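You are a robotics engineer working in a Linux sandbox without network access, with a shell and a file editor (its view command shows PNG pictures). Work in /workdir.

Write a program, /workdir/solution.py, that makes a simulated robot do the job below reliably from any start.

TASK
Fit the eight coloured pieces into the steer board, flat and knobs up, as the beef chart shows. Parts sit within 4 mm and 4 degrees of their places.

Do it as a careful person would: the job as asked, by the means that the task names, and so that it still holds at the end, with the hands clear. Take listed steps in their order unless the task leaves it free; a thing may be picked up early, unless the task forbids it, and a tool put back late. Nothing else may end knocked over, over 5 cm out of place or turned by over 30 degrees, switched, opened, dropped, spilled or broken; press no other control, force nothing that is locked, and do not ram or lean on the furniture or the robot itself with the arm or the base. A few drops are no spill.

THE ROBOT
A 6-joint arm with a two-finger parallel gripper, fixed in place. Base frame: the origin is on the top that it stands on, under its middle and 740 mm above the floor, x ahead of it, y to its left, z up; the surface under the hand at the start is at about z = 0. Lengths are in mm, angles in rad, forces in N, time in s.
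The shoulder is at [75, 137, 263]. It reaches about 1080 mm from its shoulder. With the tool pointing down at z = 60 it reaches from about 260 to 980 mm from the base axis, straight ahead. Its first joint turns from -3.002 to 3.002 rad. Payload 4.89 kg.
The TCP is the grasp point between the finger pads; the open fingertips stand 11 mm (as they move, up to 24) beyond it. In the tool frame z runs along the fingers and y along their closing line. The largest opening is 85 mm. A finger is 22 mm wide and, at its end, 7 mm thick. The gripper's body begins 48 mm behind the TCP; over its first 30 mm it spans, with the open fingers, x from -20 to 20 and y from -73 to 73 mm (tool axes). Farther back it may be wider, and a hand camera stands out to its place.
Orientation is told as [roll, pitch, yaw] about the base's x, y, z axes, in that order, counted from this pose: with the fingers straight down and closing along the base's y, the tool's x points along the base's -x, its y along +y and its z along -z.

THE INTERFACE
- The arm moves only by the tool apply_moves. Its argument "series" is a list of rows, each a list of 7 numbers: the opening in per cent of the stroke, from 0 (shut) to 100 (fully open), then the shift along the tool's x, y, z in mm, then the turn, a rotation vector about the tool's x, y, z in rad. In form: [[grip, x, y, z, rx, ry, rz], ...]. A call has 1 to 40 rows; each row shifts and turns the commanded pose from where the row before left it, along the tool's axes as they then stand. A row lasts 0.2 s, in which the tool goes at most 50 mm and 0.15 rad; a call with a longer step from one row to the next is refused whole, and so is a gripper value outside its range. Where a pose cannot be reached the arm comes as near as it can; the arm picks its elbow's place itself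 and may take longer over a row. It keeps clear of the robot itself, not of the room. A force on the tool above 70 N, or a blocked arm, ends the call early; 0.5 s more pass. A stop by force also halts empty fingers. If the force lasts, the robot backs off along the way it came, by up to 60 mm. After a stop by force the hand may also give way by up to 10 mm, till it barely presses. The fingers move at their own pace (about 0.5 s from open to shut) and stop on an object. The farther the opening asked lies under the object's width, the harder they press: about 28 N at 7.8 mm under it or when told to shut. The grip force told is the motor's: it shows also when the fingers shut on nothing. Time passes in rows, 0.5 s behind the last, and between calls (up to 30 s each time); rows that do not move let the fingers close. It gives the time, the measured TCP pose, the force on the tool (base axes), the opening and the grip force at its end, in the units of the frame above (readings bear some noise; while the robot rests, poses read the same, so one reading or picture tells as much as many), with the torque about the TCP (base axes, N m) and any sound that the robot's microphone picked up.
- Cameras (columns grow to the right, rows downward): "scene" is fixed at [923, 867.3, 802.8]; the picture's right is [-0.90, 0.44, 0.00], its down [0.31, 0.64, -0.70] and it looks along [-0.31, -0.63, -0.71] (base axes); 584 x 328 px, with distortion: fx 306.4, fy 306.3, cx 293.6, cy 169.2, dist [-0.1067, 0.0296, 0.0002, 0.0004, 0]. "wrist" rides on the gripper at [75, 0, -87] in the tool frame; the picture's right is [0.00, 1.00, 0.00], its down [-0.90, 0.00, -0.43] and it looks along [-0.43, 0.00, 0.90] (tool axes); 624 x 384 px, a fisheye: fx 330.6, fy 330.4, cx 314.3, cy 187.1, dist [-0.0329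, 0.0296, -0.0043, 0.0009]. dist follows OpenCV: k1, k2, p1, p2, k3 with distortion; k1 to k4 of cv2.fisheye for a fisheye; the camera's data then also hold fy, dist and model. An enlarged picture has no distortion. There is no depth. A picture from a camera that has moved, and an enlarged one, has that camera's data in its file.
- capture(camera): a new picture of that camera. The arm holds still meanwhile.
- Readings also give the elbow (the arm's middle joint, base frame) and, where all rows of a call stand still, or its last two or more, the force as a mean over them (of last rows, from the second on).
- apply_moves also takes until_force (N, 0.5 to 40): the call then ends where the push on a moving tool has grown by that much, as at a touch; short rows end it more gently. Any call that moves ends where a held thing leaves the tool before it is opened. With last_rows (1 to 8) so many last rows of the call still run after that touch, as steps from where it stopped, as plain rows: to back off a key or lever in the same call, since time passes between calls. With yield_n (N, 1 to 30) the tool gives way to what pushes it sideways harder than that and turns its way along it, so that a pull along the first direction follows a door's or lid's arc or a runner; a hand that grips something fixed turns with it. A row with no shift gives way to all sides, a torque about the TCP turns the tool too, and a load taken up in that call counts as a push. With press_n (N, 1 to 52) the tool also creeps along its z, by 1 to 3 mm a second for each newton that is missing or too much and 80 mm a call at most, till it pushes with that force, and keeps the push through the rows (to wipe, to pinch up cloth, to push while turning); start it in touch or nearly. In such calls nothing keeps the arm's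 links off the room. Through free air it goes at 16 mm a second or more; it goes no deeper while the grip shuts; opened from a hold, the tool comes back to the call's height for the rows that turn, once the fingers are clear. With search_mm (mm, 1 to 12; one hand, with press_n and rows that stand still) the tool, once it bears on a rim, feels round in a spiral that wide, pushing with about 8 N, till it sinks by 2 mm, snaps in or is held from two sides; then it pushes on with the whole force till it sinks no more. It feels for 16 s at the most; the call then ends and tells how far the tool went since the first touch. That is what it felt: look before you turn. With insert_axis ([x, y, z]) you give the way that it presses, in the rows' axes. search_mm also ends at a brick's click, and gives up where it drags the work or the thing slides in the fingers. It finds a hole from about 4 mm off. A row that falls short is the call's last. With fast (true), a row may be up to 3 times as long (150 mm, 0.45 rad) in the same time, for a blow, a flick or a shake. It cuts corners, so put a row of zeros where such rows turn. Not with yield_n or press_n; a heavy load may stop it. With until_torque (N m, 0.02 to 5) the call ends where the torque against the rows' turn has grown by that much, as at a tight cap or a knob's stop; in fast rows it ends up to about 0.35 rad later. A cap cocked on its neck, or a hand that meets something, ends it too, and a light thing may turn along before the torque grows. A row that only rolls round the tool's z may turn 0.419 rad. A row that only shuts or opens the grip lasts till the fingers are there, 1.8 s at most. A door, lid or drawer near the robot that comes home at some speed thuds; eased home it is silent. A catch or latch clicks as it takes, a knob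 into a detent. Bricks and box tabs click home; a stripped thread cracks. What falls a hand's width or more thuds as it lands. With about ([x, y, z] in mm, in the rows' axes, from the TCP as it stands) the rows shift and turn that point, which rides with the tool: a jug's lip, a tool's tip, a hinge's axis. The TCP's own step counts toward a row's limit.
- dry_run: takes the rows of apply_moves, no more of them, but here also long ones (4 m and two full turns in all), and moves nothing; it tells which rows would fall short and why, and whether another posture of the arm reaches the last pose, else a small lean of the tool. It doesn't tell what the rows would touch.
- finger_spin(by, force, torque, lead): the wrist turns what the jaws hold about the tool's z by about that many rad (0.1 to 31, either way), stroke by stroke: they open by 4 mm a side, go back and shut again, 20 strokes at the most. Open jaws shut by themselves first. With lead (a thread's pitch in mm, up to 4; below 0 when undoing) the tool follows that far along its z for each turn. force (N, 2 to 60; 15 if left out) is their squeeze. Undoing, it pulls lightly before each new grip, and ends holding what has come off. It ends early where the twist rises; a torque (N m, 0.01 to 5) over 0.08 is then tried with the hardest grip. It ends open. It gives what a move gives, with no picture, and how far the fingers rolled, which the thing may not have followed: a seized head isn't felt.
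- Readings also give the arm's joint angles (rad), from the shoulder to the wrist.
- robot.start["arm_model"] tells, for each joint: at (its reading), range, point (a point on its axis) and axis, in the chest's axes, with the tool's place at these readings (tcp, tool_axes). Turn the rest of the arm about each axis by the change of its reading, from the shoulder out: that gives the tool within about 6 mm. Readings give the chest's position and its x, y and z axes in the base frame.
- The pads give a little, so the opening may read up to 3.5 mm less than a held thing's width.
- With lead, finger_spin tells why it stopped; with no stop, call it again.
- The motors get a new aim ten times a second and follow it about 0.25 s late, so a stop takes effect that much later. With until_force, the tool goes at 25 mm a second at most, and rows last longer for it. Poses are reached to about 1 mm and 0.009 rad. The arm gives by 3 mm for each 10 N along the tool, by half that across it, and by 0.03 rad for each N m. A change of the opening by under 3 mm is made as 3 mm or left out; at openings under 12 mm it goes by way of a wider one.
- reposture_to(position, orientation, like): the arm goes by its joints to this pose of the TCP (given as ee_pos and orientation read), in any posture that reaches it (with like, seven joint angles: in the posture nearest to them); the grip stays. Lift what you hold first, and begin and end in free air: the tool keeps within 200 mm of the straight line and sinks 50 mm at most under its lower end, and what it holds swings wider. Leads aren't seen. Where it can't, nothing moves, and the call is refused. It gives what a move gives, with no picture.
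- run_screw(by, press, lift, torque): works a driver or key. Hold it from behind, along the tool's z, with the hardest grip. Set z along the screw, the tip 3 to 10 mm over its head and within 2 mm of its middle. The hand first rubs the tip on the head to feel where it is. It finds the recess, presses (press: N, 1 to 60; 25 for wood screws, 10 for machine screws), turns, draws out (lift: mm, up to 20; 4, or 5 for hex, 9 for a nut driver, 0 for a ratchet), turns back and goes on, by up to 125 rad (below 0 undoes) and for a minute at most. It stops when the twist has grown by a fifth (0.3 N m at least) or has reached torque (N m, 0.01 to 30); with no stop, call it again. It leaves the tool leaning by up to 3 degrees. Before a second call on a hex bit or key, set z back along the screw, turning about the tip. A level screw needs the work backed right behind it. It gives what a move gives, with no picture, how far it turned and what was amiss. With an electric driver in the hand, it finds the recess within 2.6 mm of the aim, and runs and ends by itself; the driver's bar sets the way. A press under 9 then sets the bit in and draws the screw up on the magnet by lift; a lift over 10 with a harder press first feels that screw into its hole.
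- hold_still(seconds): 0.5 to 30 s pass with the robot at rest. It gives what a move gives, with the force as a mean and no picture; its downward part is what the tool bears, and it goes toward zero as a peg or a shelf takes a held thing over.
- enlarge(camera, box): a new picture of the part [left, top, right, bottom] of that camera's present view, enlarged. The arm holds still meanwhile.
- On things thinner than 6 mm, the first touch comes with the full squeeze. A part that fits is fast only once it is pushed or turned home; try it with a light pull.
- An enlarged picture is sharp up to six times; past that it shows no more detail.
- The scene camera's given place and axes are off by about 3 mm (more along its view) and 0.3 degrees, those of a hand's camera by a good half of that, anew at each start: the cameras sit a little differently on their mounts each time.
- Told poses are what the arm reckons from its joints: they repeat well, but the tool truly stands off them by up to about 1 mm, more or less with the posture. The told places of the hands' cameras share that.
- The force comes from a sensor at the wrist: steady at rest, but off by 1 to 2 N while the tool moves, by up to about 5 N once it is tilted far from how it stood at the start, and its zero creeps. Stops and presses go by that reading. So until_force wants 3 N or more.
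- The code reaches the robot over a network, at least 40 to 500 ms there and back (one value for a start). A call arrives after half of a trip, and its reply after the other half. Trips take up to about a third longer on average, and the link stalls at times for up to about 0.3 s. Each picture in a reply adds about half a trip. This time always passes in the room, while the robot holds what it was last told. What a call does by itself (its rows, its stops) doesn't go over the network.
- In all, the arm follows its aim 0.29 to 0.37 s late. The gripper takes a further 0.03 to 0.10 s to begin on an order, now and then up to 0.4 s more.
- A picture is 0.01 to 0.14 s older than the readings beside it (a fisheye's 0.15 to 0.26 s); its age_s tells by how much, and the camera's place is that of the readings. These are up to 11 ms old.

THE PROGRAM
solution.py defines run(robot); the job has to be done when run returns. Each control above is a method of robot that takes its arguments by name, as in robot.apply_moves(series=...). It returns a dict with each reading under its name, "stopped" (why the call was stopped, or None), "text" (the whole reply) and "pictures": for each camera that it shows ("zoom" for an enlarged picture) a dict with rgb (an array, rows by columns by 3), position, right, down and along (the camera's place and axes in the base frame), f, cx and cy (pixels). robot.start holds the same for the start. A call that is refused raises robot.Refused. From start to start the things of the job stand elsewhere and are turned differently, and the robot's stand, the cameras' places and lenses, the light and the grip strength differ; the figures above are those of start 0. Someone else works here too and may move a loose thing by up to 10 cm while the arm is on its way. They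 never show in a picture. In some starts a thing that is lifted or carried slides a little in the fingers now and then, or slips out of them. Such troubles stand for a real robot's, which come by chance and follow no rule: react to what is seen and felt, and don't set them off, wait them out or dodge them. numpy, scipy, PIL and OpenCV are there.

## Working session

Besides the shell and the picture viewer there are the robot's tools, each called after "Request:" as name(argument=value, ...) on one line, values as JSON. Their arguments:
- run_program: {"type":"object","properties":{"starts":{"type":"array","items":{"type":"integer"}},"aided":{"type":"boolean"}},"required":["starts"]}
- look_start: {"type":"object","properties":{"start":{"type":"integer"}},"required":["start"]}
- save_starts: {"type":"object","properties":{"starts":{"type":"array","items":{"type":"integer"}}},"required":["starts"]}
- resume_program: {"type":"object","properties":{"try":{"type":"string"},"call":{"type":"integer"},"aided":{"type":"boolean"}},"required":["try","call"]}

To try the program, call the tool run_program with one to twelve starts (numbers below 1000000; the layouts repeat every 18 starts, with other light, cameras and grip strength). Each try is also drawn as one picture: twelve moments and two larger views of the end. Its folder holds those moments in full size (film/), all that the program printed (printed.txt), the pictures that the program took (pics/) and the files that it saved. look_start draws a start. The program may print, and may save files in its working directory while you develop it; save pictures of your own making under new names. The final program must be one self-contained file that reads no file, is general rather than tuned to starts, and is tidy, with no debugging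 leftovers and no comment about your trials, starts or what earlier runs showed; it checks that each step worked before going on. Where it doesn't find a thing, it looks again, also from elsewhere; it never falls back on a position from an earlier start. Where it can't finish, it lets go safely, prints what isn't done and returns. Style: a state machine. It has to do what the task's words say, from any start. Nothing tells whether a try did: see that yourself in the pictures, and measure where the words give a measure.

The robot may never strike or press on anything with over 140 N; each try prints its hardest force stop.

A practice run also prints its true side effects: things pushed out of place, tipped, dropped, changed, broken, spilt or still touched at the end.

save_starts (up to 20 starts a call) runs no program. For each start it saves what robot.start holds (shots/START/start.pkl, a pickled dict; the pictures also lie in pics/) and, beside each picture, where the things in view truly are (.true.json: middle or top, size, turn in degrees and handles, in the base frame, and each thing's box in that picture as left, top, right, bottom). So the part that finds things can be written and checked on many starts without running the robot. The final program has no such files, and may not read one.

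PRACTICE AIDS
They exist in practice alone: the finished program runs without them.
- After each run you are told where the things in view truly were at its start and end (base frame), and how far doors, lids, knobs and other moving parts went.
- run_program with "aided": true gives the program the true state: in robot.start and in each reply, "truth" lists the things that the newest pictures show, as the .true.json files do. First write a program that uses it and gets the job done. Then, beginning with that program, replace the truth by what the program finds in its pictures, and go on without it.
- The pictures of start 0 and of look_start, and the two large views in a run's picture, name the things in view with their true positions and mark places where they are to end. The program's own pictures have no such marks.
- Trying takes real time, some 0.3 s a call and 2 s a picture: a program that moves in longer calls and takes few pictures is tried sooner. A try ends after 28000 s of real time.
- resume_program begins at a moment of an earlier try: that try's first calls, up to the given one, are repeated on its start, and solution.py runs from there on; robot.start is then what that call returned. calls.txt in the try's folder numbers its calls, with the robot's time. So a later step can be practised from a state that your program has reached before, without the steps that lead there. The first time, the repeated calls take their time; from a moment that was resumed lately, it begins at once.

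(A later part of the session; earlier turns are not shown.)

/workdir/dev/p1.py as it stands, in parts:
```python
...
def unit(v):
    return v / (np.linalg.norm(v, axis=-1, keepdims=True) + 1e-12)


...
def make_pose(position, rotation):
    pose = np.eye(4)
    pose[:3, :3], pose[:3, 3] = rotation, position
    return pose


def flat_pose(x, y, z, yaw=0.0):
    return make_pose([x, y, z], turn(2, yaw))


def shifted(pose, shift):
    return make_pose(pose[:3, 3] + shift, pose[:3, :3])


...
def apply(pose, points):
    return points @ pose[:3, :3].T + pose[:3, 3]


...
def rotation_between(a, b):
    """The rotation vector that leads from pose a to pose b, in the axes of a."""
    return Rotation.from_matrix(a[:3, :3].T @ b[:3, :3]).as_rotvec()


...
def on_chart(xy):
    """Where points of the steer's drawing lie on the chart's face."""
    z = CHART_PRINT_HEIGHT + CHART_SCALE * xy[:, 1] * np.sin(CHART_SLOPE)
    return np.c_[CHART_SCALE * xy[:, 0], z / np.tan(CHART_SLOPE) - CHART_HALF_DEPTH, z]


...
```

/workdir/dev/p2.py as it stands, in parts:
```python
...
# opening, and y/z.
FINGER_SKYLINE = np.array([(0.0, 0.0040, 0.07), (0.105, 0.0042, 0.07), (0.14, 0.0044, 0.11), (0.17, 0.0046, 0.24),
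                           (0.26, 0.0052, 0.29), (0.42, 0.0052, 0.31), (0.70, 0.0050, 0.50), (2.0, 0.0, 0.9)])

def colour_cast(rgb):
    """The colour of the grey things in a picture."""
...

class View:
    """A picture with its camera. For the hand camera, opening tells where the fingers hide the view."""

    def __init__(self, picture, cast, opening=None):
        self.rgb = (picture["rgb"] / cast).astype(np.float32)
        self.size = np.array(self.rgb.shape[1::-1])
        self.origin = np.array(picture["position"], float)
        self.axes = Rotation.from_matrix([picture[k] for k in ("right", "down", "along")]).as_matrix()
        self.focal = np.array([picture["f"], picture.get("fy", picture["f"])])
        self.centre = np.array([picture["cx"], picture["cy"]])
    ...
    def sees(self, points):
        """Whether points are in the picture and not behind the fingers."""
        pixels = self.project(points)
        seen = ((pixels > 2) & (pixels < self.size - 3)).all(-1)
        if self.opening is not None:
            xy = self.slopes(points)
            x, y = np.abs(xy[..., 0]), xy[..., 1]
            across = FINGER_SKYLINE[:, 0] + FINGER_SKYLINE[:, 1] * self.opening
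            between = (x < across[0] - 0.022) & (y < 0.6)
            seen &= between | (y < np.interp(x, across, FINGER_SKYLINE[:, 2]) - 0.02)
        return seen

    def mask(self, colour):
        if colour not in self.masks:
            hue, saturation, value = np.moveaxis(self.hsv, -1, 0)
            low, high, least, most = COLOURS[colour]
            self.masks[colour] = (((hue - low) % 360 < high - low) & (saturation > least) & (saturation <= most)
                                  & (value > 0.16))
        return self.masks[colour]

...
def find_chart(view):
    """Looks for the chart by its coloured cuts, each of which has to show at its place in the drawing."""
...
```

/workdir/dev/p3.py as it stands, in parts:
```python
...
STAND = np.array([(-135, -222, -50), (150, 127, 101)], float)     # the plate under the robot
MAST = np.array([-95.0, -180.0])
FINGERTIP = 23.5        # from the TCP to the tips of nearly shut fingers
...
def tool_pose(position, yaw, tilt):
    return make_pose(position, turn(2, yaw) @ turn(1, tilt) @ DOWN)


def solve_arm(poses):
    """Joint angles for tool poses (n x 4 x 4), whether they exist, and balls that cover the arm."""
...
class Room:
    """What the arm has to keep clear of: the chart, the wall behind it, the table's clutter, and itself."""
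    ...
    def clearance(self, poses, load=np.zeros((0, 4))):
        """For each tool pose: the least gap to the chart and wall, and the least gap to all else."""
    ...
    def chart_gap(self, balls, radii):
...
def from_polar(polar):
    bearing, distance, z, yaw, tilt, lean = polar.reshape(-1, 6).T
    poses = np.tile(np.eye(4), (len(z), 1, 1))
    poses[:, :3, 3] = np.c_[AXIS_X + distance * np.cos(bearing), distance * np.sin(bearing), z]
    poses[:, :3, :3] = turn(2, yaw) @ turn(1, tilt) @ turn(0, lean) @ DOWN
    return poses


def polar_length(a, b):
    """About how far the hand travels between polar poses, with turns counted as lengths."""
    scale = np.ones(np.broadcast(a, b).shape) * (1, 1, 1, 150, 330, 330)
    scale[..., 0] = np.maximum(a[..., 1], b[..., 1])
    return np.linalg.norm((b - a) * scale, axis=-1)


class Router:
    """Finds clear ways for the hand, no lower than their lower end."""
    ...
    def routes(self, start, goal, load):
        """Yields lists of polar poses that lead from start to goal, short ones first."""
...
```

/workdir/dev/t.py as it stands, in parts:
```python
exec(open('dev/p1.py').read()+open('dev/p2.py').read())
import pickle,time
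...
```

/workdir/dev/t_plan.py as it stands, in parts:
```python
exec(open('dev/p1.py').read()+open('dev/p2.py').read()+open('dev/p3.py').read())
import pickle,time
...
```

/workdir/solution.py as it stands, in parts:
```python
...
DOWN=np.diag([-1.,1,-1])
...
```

View /workdir/pics/m.png

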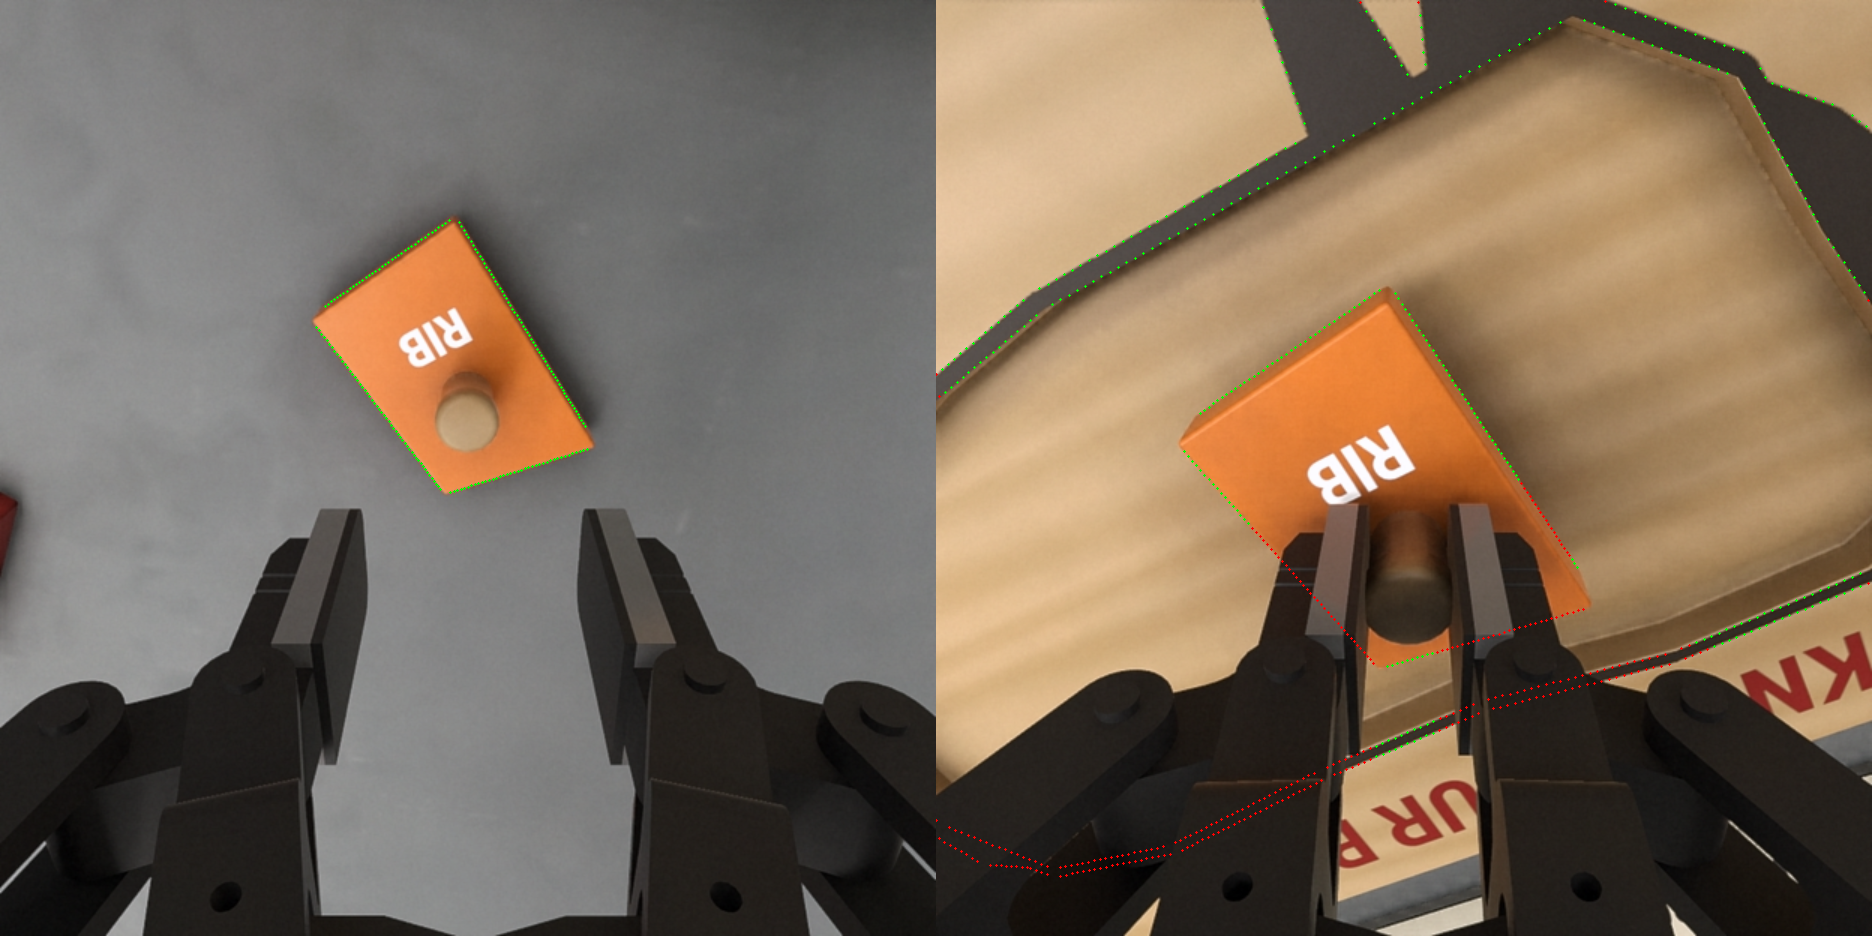

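```bash
cd /workdir; python3 - <<'EOF'
s=open('dev/p2.py').read()
old=s[s.index("        if self.opening is not None:\n            xy = self.slopes(points)"):s.index("    def mask(self, colour):")]
s=s.replace(old,"""        return seen if self.opening is None else seen & past_fingers(self.slopes(points), self.opening)

""")
s=s.replace('''class View:
''','''def past_fingers(slopes, opening):
    """Whether the hand camera's rays (x/z and y/z) pass the fingers."""
    x, y = np.abs(slopes[..., 0]), slopes[..., 1]
    across = FINGER_SKYLINE[:, 0] + FINGER_SKYLINE[:, 1] * opening
    return ((x < across[0] - 0.022) & (y < 0.6)) | (y < np.interp(x, across, FINGER_SKYLINE[:, 2]) - 0.02)


class View:
''')
s=s.replace("""FINGER_SKYLINE = np.array([(0.0, 0.0040, 0.07), (0.105, 0.0042, 0.07), (0.14, 0.0044, 0.11), (0.17, 0.0046, 0.24),
                           (0.26, 0.0052, 0.29), (0.42, 0.0052, 0.31), (0.70, 0.0050, 0.50), (2.0, 0.0, 0.9)])""",
"""FINGER_SKYLINE = np.array([(0.0, 0.0040, 0.07), (0.075, 0.0042, 0.07), (0.115, 0.0044, 0.12), (0.135, 0.0050, 0.25),
                           (0.20, 0.0056, 0.31), (0.42, 0.0052, 0.31), (0.70, 0.0050, 0.50), (2.0, 0.0, 0.9)])""")
open('dev/p2.py','w').write(s)
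s=open('dev/p3.py').read()
s=s.replace("MAST = np.array([-95.0, -180.0])","MAST = np.array([-83.0, -183.0])")
s+='''

# --------------------------------------------------------------------------- viewpoints

CAMERA = make_pose([75, 0, -87], np.array([(0, -0.903, -0.43), (1, 0, 0), (0, -0.43, 0.903)]))   # in the tool's frame
VIEW_TURNS = np.array([tool_pose([0, 0, 0], yaw, tilt) for tilt in np.radians([-25, -10, 0, 12, 25, 38, 50])
                       for yaw in np.radians(np.arange(0, 360, 10))])


def viewpoints(room, points, distances, start, facing=UP):
    """Tool poses from which the hand camera, past open fingers, sees these points; the best first."""
    sight = VIEW_TURNS[:, :3, :3] @ CAMERA[:3, :3] @ unit(np.array([0, -0.15, 1]))
    tools = np.tile(VIEW_TURNS, (len(distances), 1, 1))
    sight, distance = np.tile(sight, (len(distances), 1)), np.repeat(distances, len(VIEW_TURNS))
    eyes = points.mean(0) - distance[:, None] * sight
    tools[:, :3, 3] = eyes - tools[:, :3, :3] @ CAMERA[:3, 3]
    local = (points - eyes[:, None]) @ (tools @ CAMERA)[:, :3, :3]
    slopes = local[..., :2] / local[..., 2:]
    seen = (past_fingers(slopes, 85) & (np.abs(slopes) < (0.62, 0.55)).all(-1)).mean(1)
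    chart, rest, joints = room.clearance(tools)
    rays = eyes[:, None] + np.linspace(0, 0.8, 16)[:, None] * (distance[:, None] * sight)[:, None]
    blocked = ((rays > STAND[0]) & (rays < STAND[1])).all(-1).any(1)
    if room.chart is not None:
        blocked |= room.chart_gap(rays, np.zeros(16)) < 0
    way = np.abs(joints - solve_arm(start[None])[0]).sum(1)
    cost = 30 * (1 - seen) + 12 * (1 + sight @ facing) + distance / 100 + 0.4 * way + np.maximum(60 - chart, 0) / 20
    good = np.flatnonzero((chart > 30) & (rest > 15) & (tools[:, 2, 3] > 100) & ~blocked)
    return tools[good[np.argsort(cost[good])]]
'''
open('dev/p3.py','w').write(s)
EOF
cat > dev/p4.py <<'EOF'


# --------------------------------------------------------------------------- driving the robot

WIDE, AJAR, SHUT = 100, 42, 0       # openings, in per cent
NO_LOAD = np.zeros((0, 4))


class Setback(Exception):
    """A step didn't work; the job takes stock and goes on."""


def rows_along(start, poses, grip):
    rows = []
    for pose in poses:
        shift = start[:3, :3].T @ (pose[:3, 3] - start[:3, 3])
        rows.append([float(v) for v in (grip, *shift, *rotation_between(start, pose))])
        start = pose
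    return rows


def straight(start, goal, step):
    """Poses on the straight way to a goal, at most step apart."""
    spin = rotation_between(start, goal)
    shift = goal[:3, 3] - start[:3, 3]
    count = int(max(np.linalg.norm(shift) / step, np.linalg.norm(spin) / (0.003 * step))) + 1
    return [make_pose(start[:3, 3] + t * shift, start[:3, :3] @ Rotation.from_rotvec(t * spin).as_matrix())
            for t in np.arange(1, count + 1) / count]


def sampled(way, step):
    """Poses along a route, at most step apart, slower at both ends."""
    way = np.array(way)
    marks = np.r_[0, np.cumsum(polar_length(way[:-1], way[1:]) + 1e-6)]
    count = int(marks[-1] / step) + 3
    strides = np.minimum(np.minimum(np.arange(count) + 1, count - np.arange(count)), 3)
    at = np.cumsum(strides) / strides.sum() * marks[-1]
    return list(from_polar(np.stack([np.interp(at, marks, column) for column in way.T], 1)))


class Arm:
    """The robot's controls, in poses."""

    def __init__(self, robot, room):
        self.robot, self.room, self.router = robot, room, Router(room)
        self.reading = robot.start
        self.grip = WIDE
        self.load = NO_LOAD
        self.casts = {name: colour_cast(picture["rgb"]) for name, picture in robot.start["pictures"].items()}

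    @property
    def pose(self):
        rotation = Rotation.from_euler("xyz", self.reading["orientation"]).as_matrix() @ DOWN
        return make_pose(self.reading["ee_pos"], rotation)

    def send(self, poses, **options):
        """Moves through poses; tells why the move was stopped, if it was."""
        rows = rows_along(self.pose, poses, self.grip)
        for first in range(0, len(rows), 40):
            self.reading = self.robot.apply_moves(series=rows[first:first + 40], **options)
            if self.reading["stopped"]:
                return self.reading["stopped"]
        return None

    def follow(self, poses):
        stopped = self.send(poses)
        if stopped or np.linalg.norm(self.pose[:3, 3] - poses[-1][:3, 3]) > 6:
            raise Setback(f"a move ended early ({stopped or 'out of reach'})")

    def move(self, goal, step=25):
        self.follow(straight(self.pose, goal, step))

    def feel(self, goal, force):
        """Moves gently toward a goal; tells whether something was touched on the way."""
        return self.send(straight(self.pose, goal, 4), until_force=force) is not None

    def adjust(self, goal):
        """A small, exact move. The arm leaves out tiny steps, so it goes by way of a larger one."""
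        detour = shifted(goal, 4 * UP) @ flat_pose(0, 0, 0, 0.035)
        self.follow(straight(self.pose, detour, 30) + [goal] * 4)

    def set_grip(self, grip):
        self.grip = grip
        self.send([self.pose])

    def accepts(self, poses):
        """Whether the robot itself finds a list of poses in reach."""
        kept = poses[::-1][::len(poses) // 40 + 1][::-1]
        try:
            return "fall short" not in self.robot.dry_run(series=rows_along(self.pose, kept, self.grip))["text"]
        except self.robot.Refused:
            return False

    def route(self, start, goal, load):
        """Poses on a clear way between two poses in free air, or None."""
        way = next(self.router.routes(start, goal, load), None)
        return None if way is None else sampled(way, 32 if len(load) else 42)

    def travel(self, goal, then=()):
        """Goes to a goal by a clear way, if the poses that follow can be reached from there too."""
        for _, way in zip(range(3), self.router.routes(self.pose, goal, self.load)):
            poses = sampled(way, 32 if len(self.load) else 42)
            if self.accepts(poses[::2] + [goal] + list(then)):
                self.follow(poses + [goal])
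                return True
        return False

    def view_from_afar(self, points, distances, facing=UP):
        """Takes the hand to where its camera sees these points."""
        self.grip = WIDE
        return any(self.travel(goal) for goal in viewpoints(self.room, points, distances, self.pose, facing)[:24:4])

    def view(self, camera, picture):
        return View(picture, self.casts[camera], self.reading["width"] if camera == "wrist" else None)

    def capture(self, camera):
        return self.view(camera, self.robot.capture(camera=camera)["pictures"][camera])

    def enlarge(self, camera, box):
        reply = self.robot.enlarge(camera=camera, box=[int(round(v)) for v in box])
        return self.view(camera, reply["pictures"]["zoom"])
EOF
cat > dev/e5.py <<'EOF'
import pickle
def run(robot):
    room=Room(); arm=Arm(robot,room); log=[]
    T={t['name'].split()[0]:t for t in robot.start['truth']}
    P=lambda n: flat_pose(*T[n]['centre'][:2],0,np.radians(T[n]['yaw']))
    room.chart=find_chart(arm.capture('scene'))
    rng=np.random.default_rng(1)
    def shots(name,targets,dist,box):
        for c in targets:
            for k in range(30):
                yaw,tilt=rng.uniform(-3,3),rng.uniform(-.2,.75)
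                tp=tool_pose([0,0,0],yaw,tilt); cam=tp@CAMERA
                tp=shifted(tp,c-rng.uniform(*dist)*(cam[:3,:3]@unit(np.array([0,-.15,1])))-cam[:3,3])
                ch,rs,_=room.clearance(tp[None])
                if ch[0]>35 and rs[0]>15 and tp[2,3]>72 and arm.travel(tp): break
            else: continue
            arm.reading=robot.hold_still(seconds=.5)
            log.append((name,robot.enlarge(camera='wrist',box=box)['pictures']['zoom'],arm.reading['width']))
    B=P('steer')
    shots('board',[apply(B,np.array([x,y,20.])) for x in(-130,-60,10,80,140) for y in(-60,10,70)],(160,230),[144,14,484,354])
    shots('board',[apply(B,np.array([0,0,20.]))]*4,(300,380),[144,14,484,354])
    for n in (['chuck','rib','brisket','round'] if T['steer']['centre'][0]<480 else ['loin','sirloin','plate','flank']):
        shots(n,[np.array([*T[n]['centre'][:2],8.])]*6,(170,260),[174,14,454,294])
    c=room.chart
    for d in (380,450):
        print(arm.view_from_afar(apply(c,on_chart(PRINT_EDGE[::10])),[d],c[:3,:3]@[0,-.88,.48]))
        log.append(('chart',robot.enlarge(camera='wrist',box=[134,4,494,364])['pictures']['zoom'],85))
    pickle.dump((log,T,arm.casts,c),open('log.pkl','wb'))
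EOF
cat dev/p[1-4].py dev/e5.py > solution.py
```

```text
(no output)
```

Request:
run_program(starts=[17,16], aided=true)

```text
start 17: the program crashed; ended at 7 s after 7 calls; force stops 0; side effects: none; picture: runs/009_start17/film.png
truly, at the start (base frame, mm): steer board middle [456.0, 34.0, 10.0], turned -46.0 degrees; chuck piece middle [636.0, -357.0, 16.0], turned -165.0 degrees; rib piece middle [686.0, -178.0, 16.0], turned -96.0 degrees; loin piece middle [188.0, 182.0, 16.0], turned 65.0 degrees; sirloin piece middle [836.0, 77.0, 16.0], turned 75.0 degrees; round piece middle [329.0, 463.0, 16.0], turned 57.0 degrees; flank piece middle [83.0, 376.0, 16.0], turned 159.0 degrees; plate piece middle [314.0, 297.0, 16.0], turned 156.0 degrees; brisket piece middle [473.0, -305.0, 16.0], turned 17.0 degrees
truly, at the end (base frame, mm): steer board middle [456.0, 34.0, 10.0], turned -46.0 degrees; chuck piece middle [636.0, -357.0, 16.0], turned -165.0 degrees; rib piece middle [686.0, -178.0, 16.0], turned -96.0 degrees; loin piece middle [188.0, 182.0, 16.0], turned 65.0 degrees; sirloin piece middle [836.0, 77.0, 16.0], turned 75.0 degrees; round piece middle [329.0, 463.0, 16.0], turned 57.0 degrees; flank piece middle [83.0, 376.0, 16.0], turned 159.0 degrees; plate piece middle [314.0, 297.0, 16.0], turned 156.0 degrees; brisket piece middle [473.0, -305.0, 16.0], turned 17.0 degrees; beef chart middle [604.0, 258.0, 133.0], turned -47.0 degrees
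Traceback (most recent call last):
  File "solution.py", line 957, in run
    shots('board',[apply(B,np.array([x,y,20.])) for x in(-130,-60,10,80,140) for y in(-60,10,70)],(160,230),[144,14,484,354])
    ~~~~~^^^^^^^^^^^^^^^^^^^^^^^^^^^^^^^^^^^^^^^^^^^^^^^^^^^^^^^^^^^^^^^^^^^^^^^^^^^^^^^^^^^^^^^^^^^^^^^^^^^^^^^^^^^^^^^^^^^^
  File "solution.py", line 952, in shots
    if ch[0]>35 and rs[0]>15 and tp[2,3]>72 and arm.travel(tp): break
                                                ~~~~~~~~~~^^^^
  File "solution.py", line 920, in travel
    self.follow(poses + [goal])
    ~~~~~~~~~~~^^^^^^^^^^^^^^^^
  File "solution.py", line 882, in follow
    stopped = self.send(poses)
  File "solution.py", line 876, in send
    self.reading = self.robot.apply_moves(series=rows[first:first + 40], **options)
                   ~~~~~~~~~~~~~~~~~~~~~~^^^^^^^^^^^^^^^^^^^^^^^^^^^^^^^^^^^^^^^^^^
Refused: row 2 steps farther than a row can; nothing moved

start 16: the program crashed; ended at 1 s after 3 calls; force stops 0; side effects: none; picture: runs/009_start16/film.png
truly, at the start (base frame, mm): steer board middle [507.0, 151.0, 10.0], turned -138.0 degrees; chuck piece middle [264.0, -20.0, 16.0], turned 108.0 degrees; rib piece middle [603.0, -32.0, 16.0], turned 90.0 degrees; loin piece middle [764.0, 133.0, 16.0], turned -20.0 degrees; sirloin piece middle [424.0, -128.0, 16.0], turned 62.0 degrees; round piece middle [943.0, 250.0, 16.0], turned 44.0 degrees; flank piece middle [801.0, 441.0, 16.0], turned 55.0 degrees; plate piece middle [815.0, 248.0, 16.0], turned -129.0 degrees; brisket piece middle [247.0, -264.0, 16.0], turned -129.0 degrees; beef chart middle [803.0, -103.0, 133.0], turned -128.0 degrees
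truly, at the end (base frame, mm): steer board middle [507.0, 151.0, 10.0], turned -138.0 degrees; chuck piece middle [264.0, -20.0, 16.0], turned 108.0 degrees; rib piece middle [603.0, -32.0, 16.0], turned 90.0 degrees; loin piece middle [764.0, 133.0, 16.0], turned -20.0 degrees; sirloin piece middle [424.0, -128.0, 16.0], turned 62.0 degrees; round piece middle [943.0, 250.0, 16.0], turned 44.0 degrees; flank piece middle [801.0, 441.0, 16.0], turned 55.0 degrees; plate piece middle [815.0, 248.0, 16.0], turned -129.0 degrees; brisket piece middle [247.0, -264.0, 16.0], turned -129.0 degrees; beef chart middle [803.0, -103.0, 133.0], turned -128.0 degrees
Traceback (most recent call last):
  File "solution.py", line 957, in run
    shots('board',[apply(B,np.array([x,y,20.])) for x in(-130,-60,10,80,140) for y in(-60,10,70)],(160,230),[144,14,484,354])
    ~~~~~^^^^^^^^^^^^^^^^^^^^^^^^^^^^^^^^^^^^^^^^^^^^^^^^^^^^^^^^^^^^^^^^^^^^^^^^^^^^^^^^^^^^^^^^^^^^^^^^^^^^^^^^^^^^^^^^^^^^
  File "solution.py", line 952, in shots
    if ch[0]>35 and rs[0]>15 and tp[2,3]>72 and arm.travel(tp): break
                                                ~~~~~~~~~~^^^^
  File "solution.py", line 920, in travel
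    self.follow(poses + [goal])
    ~~~~~~~~~~~^^^^^^^^^^^^^^^^
  File "solution.py", line 882, in follow
    stopped = self.send(poses)
  File "solution.py", line 876, in send
    self.reading = self.robot.apply_moves(series=rows[first:first + 40], **options)
                   ~~~~~~~~~~~~~~~~~~~~~~^^^^^^^^^^^^^^^^^^^^^^^^^^^^^^^^^^^^^^^^^^
Refused: row 3 steps farther than a row can; nothing moved
```

```bash
cd /workdir && wc -l dev/p*.py && cat dev/p1.py
```

```text
  196 dev/p1.py
  388 dev/p2.py
  232 dev/p3.py
  121 dev/p4.py
  937 total
"""Fit the eight knobbed pieces into the steer board, as the beef chart shows them.

Lengths are in mm and angles in rad. A pose is a 4 x 4 matrix in the base frame.
"""
import cv2
import numpy as np
from scipy import ndimage
from scipy.spatial.transform import Rotation

# --------------------------------------------------------------------------- poses

DOWN = np.diag([-1.0, 1.0, -1.0])
UP = np.array([0.0, 0.0, 1.0])


def wrap(angle):
    return (angle + np.pi) % (2 * np.pi) - np.pi


def unit(v):
    return v / (np.linalg.norm(v, axis=-1, keepdims=True) + 1e-12)


def turn(axis, angle):
    """Rotation matrices about a base axis (0, 1 or 2), for one angle or many."""
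    c, s = np.cos(angle), np.sin(angle)
    i, j = (axis + 1) % 3, (axis + 2) % 3
    m = np.zeros(np.shape(angle) + (3, 3))
    m[..., axis, axis] = 1
    m[..., i, i], m[..., i, j], m[..., j, i], m[..., j, j] = c, -s, s, c
    return m


def make_pose(position, rotation):
    pose = np.eye(4)
    pose[:3, :3], pose[:3, 3] = rotation, position
    return pose


def flat_pose(x, y, z, yaw=0.0):
    return make_pose([x, y, z], turn(2, yaw))


def shifted(pose, shift):
    return make_pose(pose[:3, 3] + shift, pose[:3, :3])


def inverse(pose):
    return np.linalg.inv(pose)


def apply(pose, points):
    return points @ pose[:3, :3].T + pose[:3, 3]


def yaw_of(pose):
    return np.arctan2(pose[1, 0] - pose[0, 1], pose[0, 0] + pose[1, 1])


def tilt_of(pose):
    return np.arccos(np.clip(pose[2, 2], -1, 1))


def levelled(pose, z):
    return flat_pose(pose[0, 3], pose[1, 3], z, yaw_of(pose))


def rotation_between(a, b):
    """The rotation vector that leads from pose a to pose b, in the axes of a."""
    return Rotation.from_matrix(a[:3, :3].T @ b[:3, :3]).as_rotvec()


# --------------------------------------------------------------------------- polygons

def at_height(xy, z):
    xy = np.asarray(xy, float)
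    return np.concatenate([xy, np.broadcast_to(np.asarray(z, float)[..., None], xy.shape[:-1] + (1,))], -1)


def side_normals(polygon):
    """Outward normals of the sides of an anticlockwise polygon."""
    along = unit(np.roll(polygon, -1, 0) - polygon)
    return np.c_[along[:, 1], -along[:, 0]]


def grown(polygon, by):
    after = side_normals(polygon)
    before = np.roll(after, 1, 0)
    return polygon + by * (after + before) / (1 + (after * before).sum(1))[:, None]


def outline_points(polygon, step, end_gap=0.0):
    """Points along a polygon's sides, with their outward normals."""
    points, normals = [], []
    for a, b, normal in zip(polygon, np.roll(polygon, -1, 0), side_normals(polygon)):
        length = np.linalg.norm(b - a)
        if length > 2 * end_gap:
            along = np.linspace(end_gap, length - end_gap, int(length / step) + 2)
            points.append(a + along[:, None] * (b - a) / length)
            normals.append(np.tile(normal, (len(along), 1)))
    return np.concatenate(points), np.concatenate(normals)


def depth_in(polygon, points):
    """How far points lie inside a polygon; below zero outside."""
    a, side = polygon, np.roll(polygon, -1, 0) - polygon
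    rel = np.asarray(points)[..., None, :2] - a
    t = np.clip((rel * side).sum(-1) / (side * side).sum(-1), 0, 1)
    distance = np.linalg.norm(rel - t[..., None] * side, axis=-1).min(-1)
    spans = (rel[..., 1] < 0) != (rel[..., 1] < side[:, 1])
    left = (side[:, 0] * rel[..., 1] > side[:, 1] * rel[..., 0]) == (side[:, 1] > 0)
    return np.where((spans & left).sum(-1) % 2 == 1, distance, -distance)


def grid_in(polygon, step, margin):
    low, high = polygon.min(0), polygon.max(0)
    grid = np.mgrid[low[0]:high[0]:step, low[1]:high[1]:step].reshape(2, -1).T
    return grid[depth_in(polygon, grid) > margin]


def rectangle(x0, y0, x1, y1):
    return np.array([(x0, y0), (x1, y0), (x1, y1), (x0, y1)], float)


# --------------------------------------------------------------------------- the puzzle
# The board's frame lies under its middle; x runs to the steer's tail and y to its back.

CORNERS = dict(A=(-105, 64), B=(-80, 78), C=(-35, 80), D=(11, 73), E=(57, 75), F=(108, 81), G=(142, 74),
               H=(156, 46), I=(153, 1), J=(138, -42), K=(108, -36), L=(76, -45), M=(40, -50), N=(-26, -49),
               O=(-62, -48), P=(-82, -28), Q=(-88, 2), R=(-30, 6), S=(16, 10), T=(34, 9.25), U=(64, 8), V=(98, 2))
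CUTS = dict(chuck="QRCBA", rib="RSDC", loin="SUED", sirloin="UVFE", round="KJIHGFV", flank="MLKVUT",
            plate="NMTSR", brisket="PONRQ")
HEAD = np.array([(-95.9, 65.9), (-122.2, 74.1), (-126.3, 86.0), (-120.2, 98.1), (-132.3, 90.0), (-136.4, 75.0),
                 (-147.0, 68.7), (-172.0, 23.8), (-169.5, 13.3), (-156.2, 9.4), (-132.5, 21.3), (-112.4, 10.4),
                 (-96.2, -16.0), (-83.4, -28.4)])
LEGS = [np.array(leg) for leg in (
    [(-64.5, -47.9), (-60.1, -73.3), (-60.8, -93.1), (-66.4, -102), (-47.9, -102), (-47.0, -74.1), (-37.9, -49.9)],
    [(-36.6, -49.9), (-33.2, -71.9), (-31.0, -93.9), (-35.0, -101), (-19.1, -101), (-21.2, -73.7), (-16.9, -49.9)],
    [(92.4, -40.2), (104.1, -67.9), (100.2, -93.9), (95.2, -101), (112.3, -101), (119.3, -63.9), (116.5, -40.2)],
    [(115.5, -40.2), (128.1, -65.7), (128.1, -93.9), (123.2, -102), (141.0, -102), (145.1, -62.0), (141.1, -40.2)])]
TAIL = np.array([(154.5, 52.4), (159.7, 16.8), (161.0, -14.6), (159.1, -36.1), (164.1, -52.0), (172.1, -37.9),
                 (166.0, -15.8), (166.3, 26.0), (158.3, 63.9), (144.4, 73.2)])
BODY = np.array([CORNERS[c] for c in "AQPONMLKJIHGFEDCB"], float)
PLAY = 0.5                      # each piece is this much smaller than its cut, the recess this much larger
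RECESS, RIM = grown(BODY, PLAY), grown(BODY, 3.9)
BOARD_OUTLINE = rectangle(-195, -125, 195, 125)
BOARD_TOP, RECESS_FLOOR = 20.0, 10.0
THICKNESS, EDGE_RADIUS, KNOB_TOP, KNOB_RADIUS = 12.0, 0.8, 32.0, 8.0

# The chart's frame lies under the middle of its foot; its face leans back toward +y.
CHART_HALF_WIDTH, CHART_HALF_DEPTH, CHART_HEIGHT, CHART_SLOPE = 210.0, 97.0, 266.0, 1.07
CHART_SCALE, CHART_PRINT_HEIGHT = 1.045, 134.0


def on_chart(xy):
    """Where points of the steer's drawing lie on the chart's face."""
    z = CHART_PRINT_HEIGHT + CHART_SCALE * xy[:, 1] * np.sin(CHART_SLOPE)
    return np.c_[CHART_SCALE * xy[:, 0], z / np.tan(CHART_SLOPE) - CHART_HALF_DEPTH, z]


class Shape:
    """A piece. Its frame lies on its underside, below the knob, with the board's axes."""

    def __init__(self, name):
        self.name = name
        self.cut = np.array([CORNERS[c] for c in CUTS[name]], float)
        moments = cv2.moments(self.cut.astype(np.float32))
        self.area = moments["m00"]
        self.home = np.array([moments["m10"], moments["m01"]]) / self.area + (0, 6)
        self.outline = grown(self.cut, -PLAY) - self.home
        self.radius = np.linalg.norm(self.outline, axis=1).max()
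        self.corners = np.r_[at_height(self.outline, 0), at_height(self.outline, THICKNESS)]
        self.edge, self.normal = outline_points(self.outline, 1.2, 2.0)
        self.face = at_height(grid_in(self.outline, 3.0, 2.0), THICKNESS)
        self.label = at_height(grid_in(rectangle(-10, -23, 10, -14), 1.0, 0), THICKNESS)
        self.knob = at_height(grid_in(rectangle(-4, -4, 4, 4), 1.5, 0), KNOB_TOP)


SHAPES = {name: Shape(name) for name in CUTS}


def print_edges():
    """Points on the edges of the dark steer print, with normals that point from dark to light."""
    parts = [RIM, HEAD, TAIL] + LEGS
    points, normals = [], []
    for part in parts:
        p, n = outline_points(part, 2.0, 2.0)
        free = np.all([depth_in(other, p + 1.5 * n) < -1 for other in parts if other is not part], 0)
        points.append(p[free])
        normals.append(n[free])
    outer = sum(map(len, points))
    p, n = outline_points(grown(BODY, PLAY + 0.1), 2.0, 2.0)
    return np.concatenate(points + [p]), np.concatenate(normals + [-n]), outer


PRINT_EDGE, PRINT_NORMAL, OUTER_EDGES = print_edges()
```

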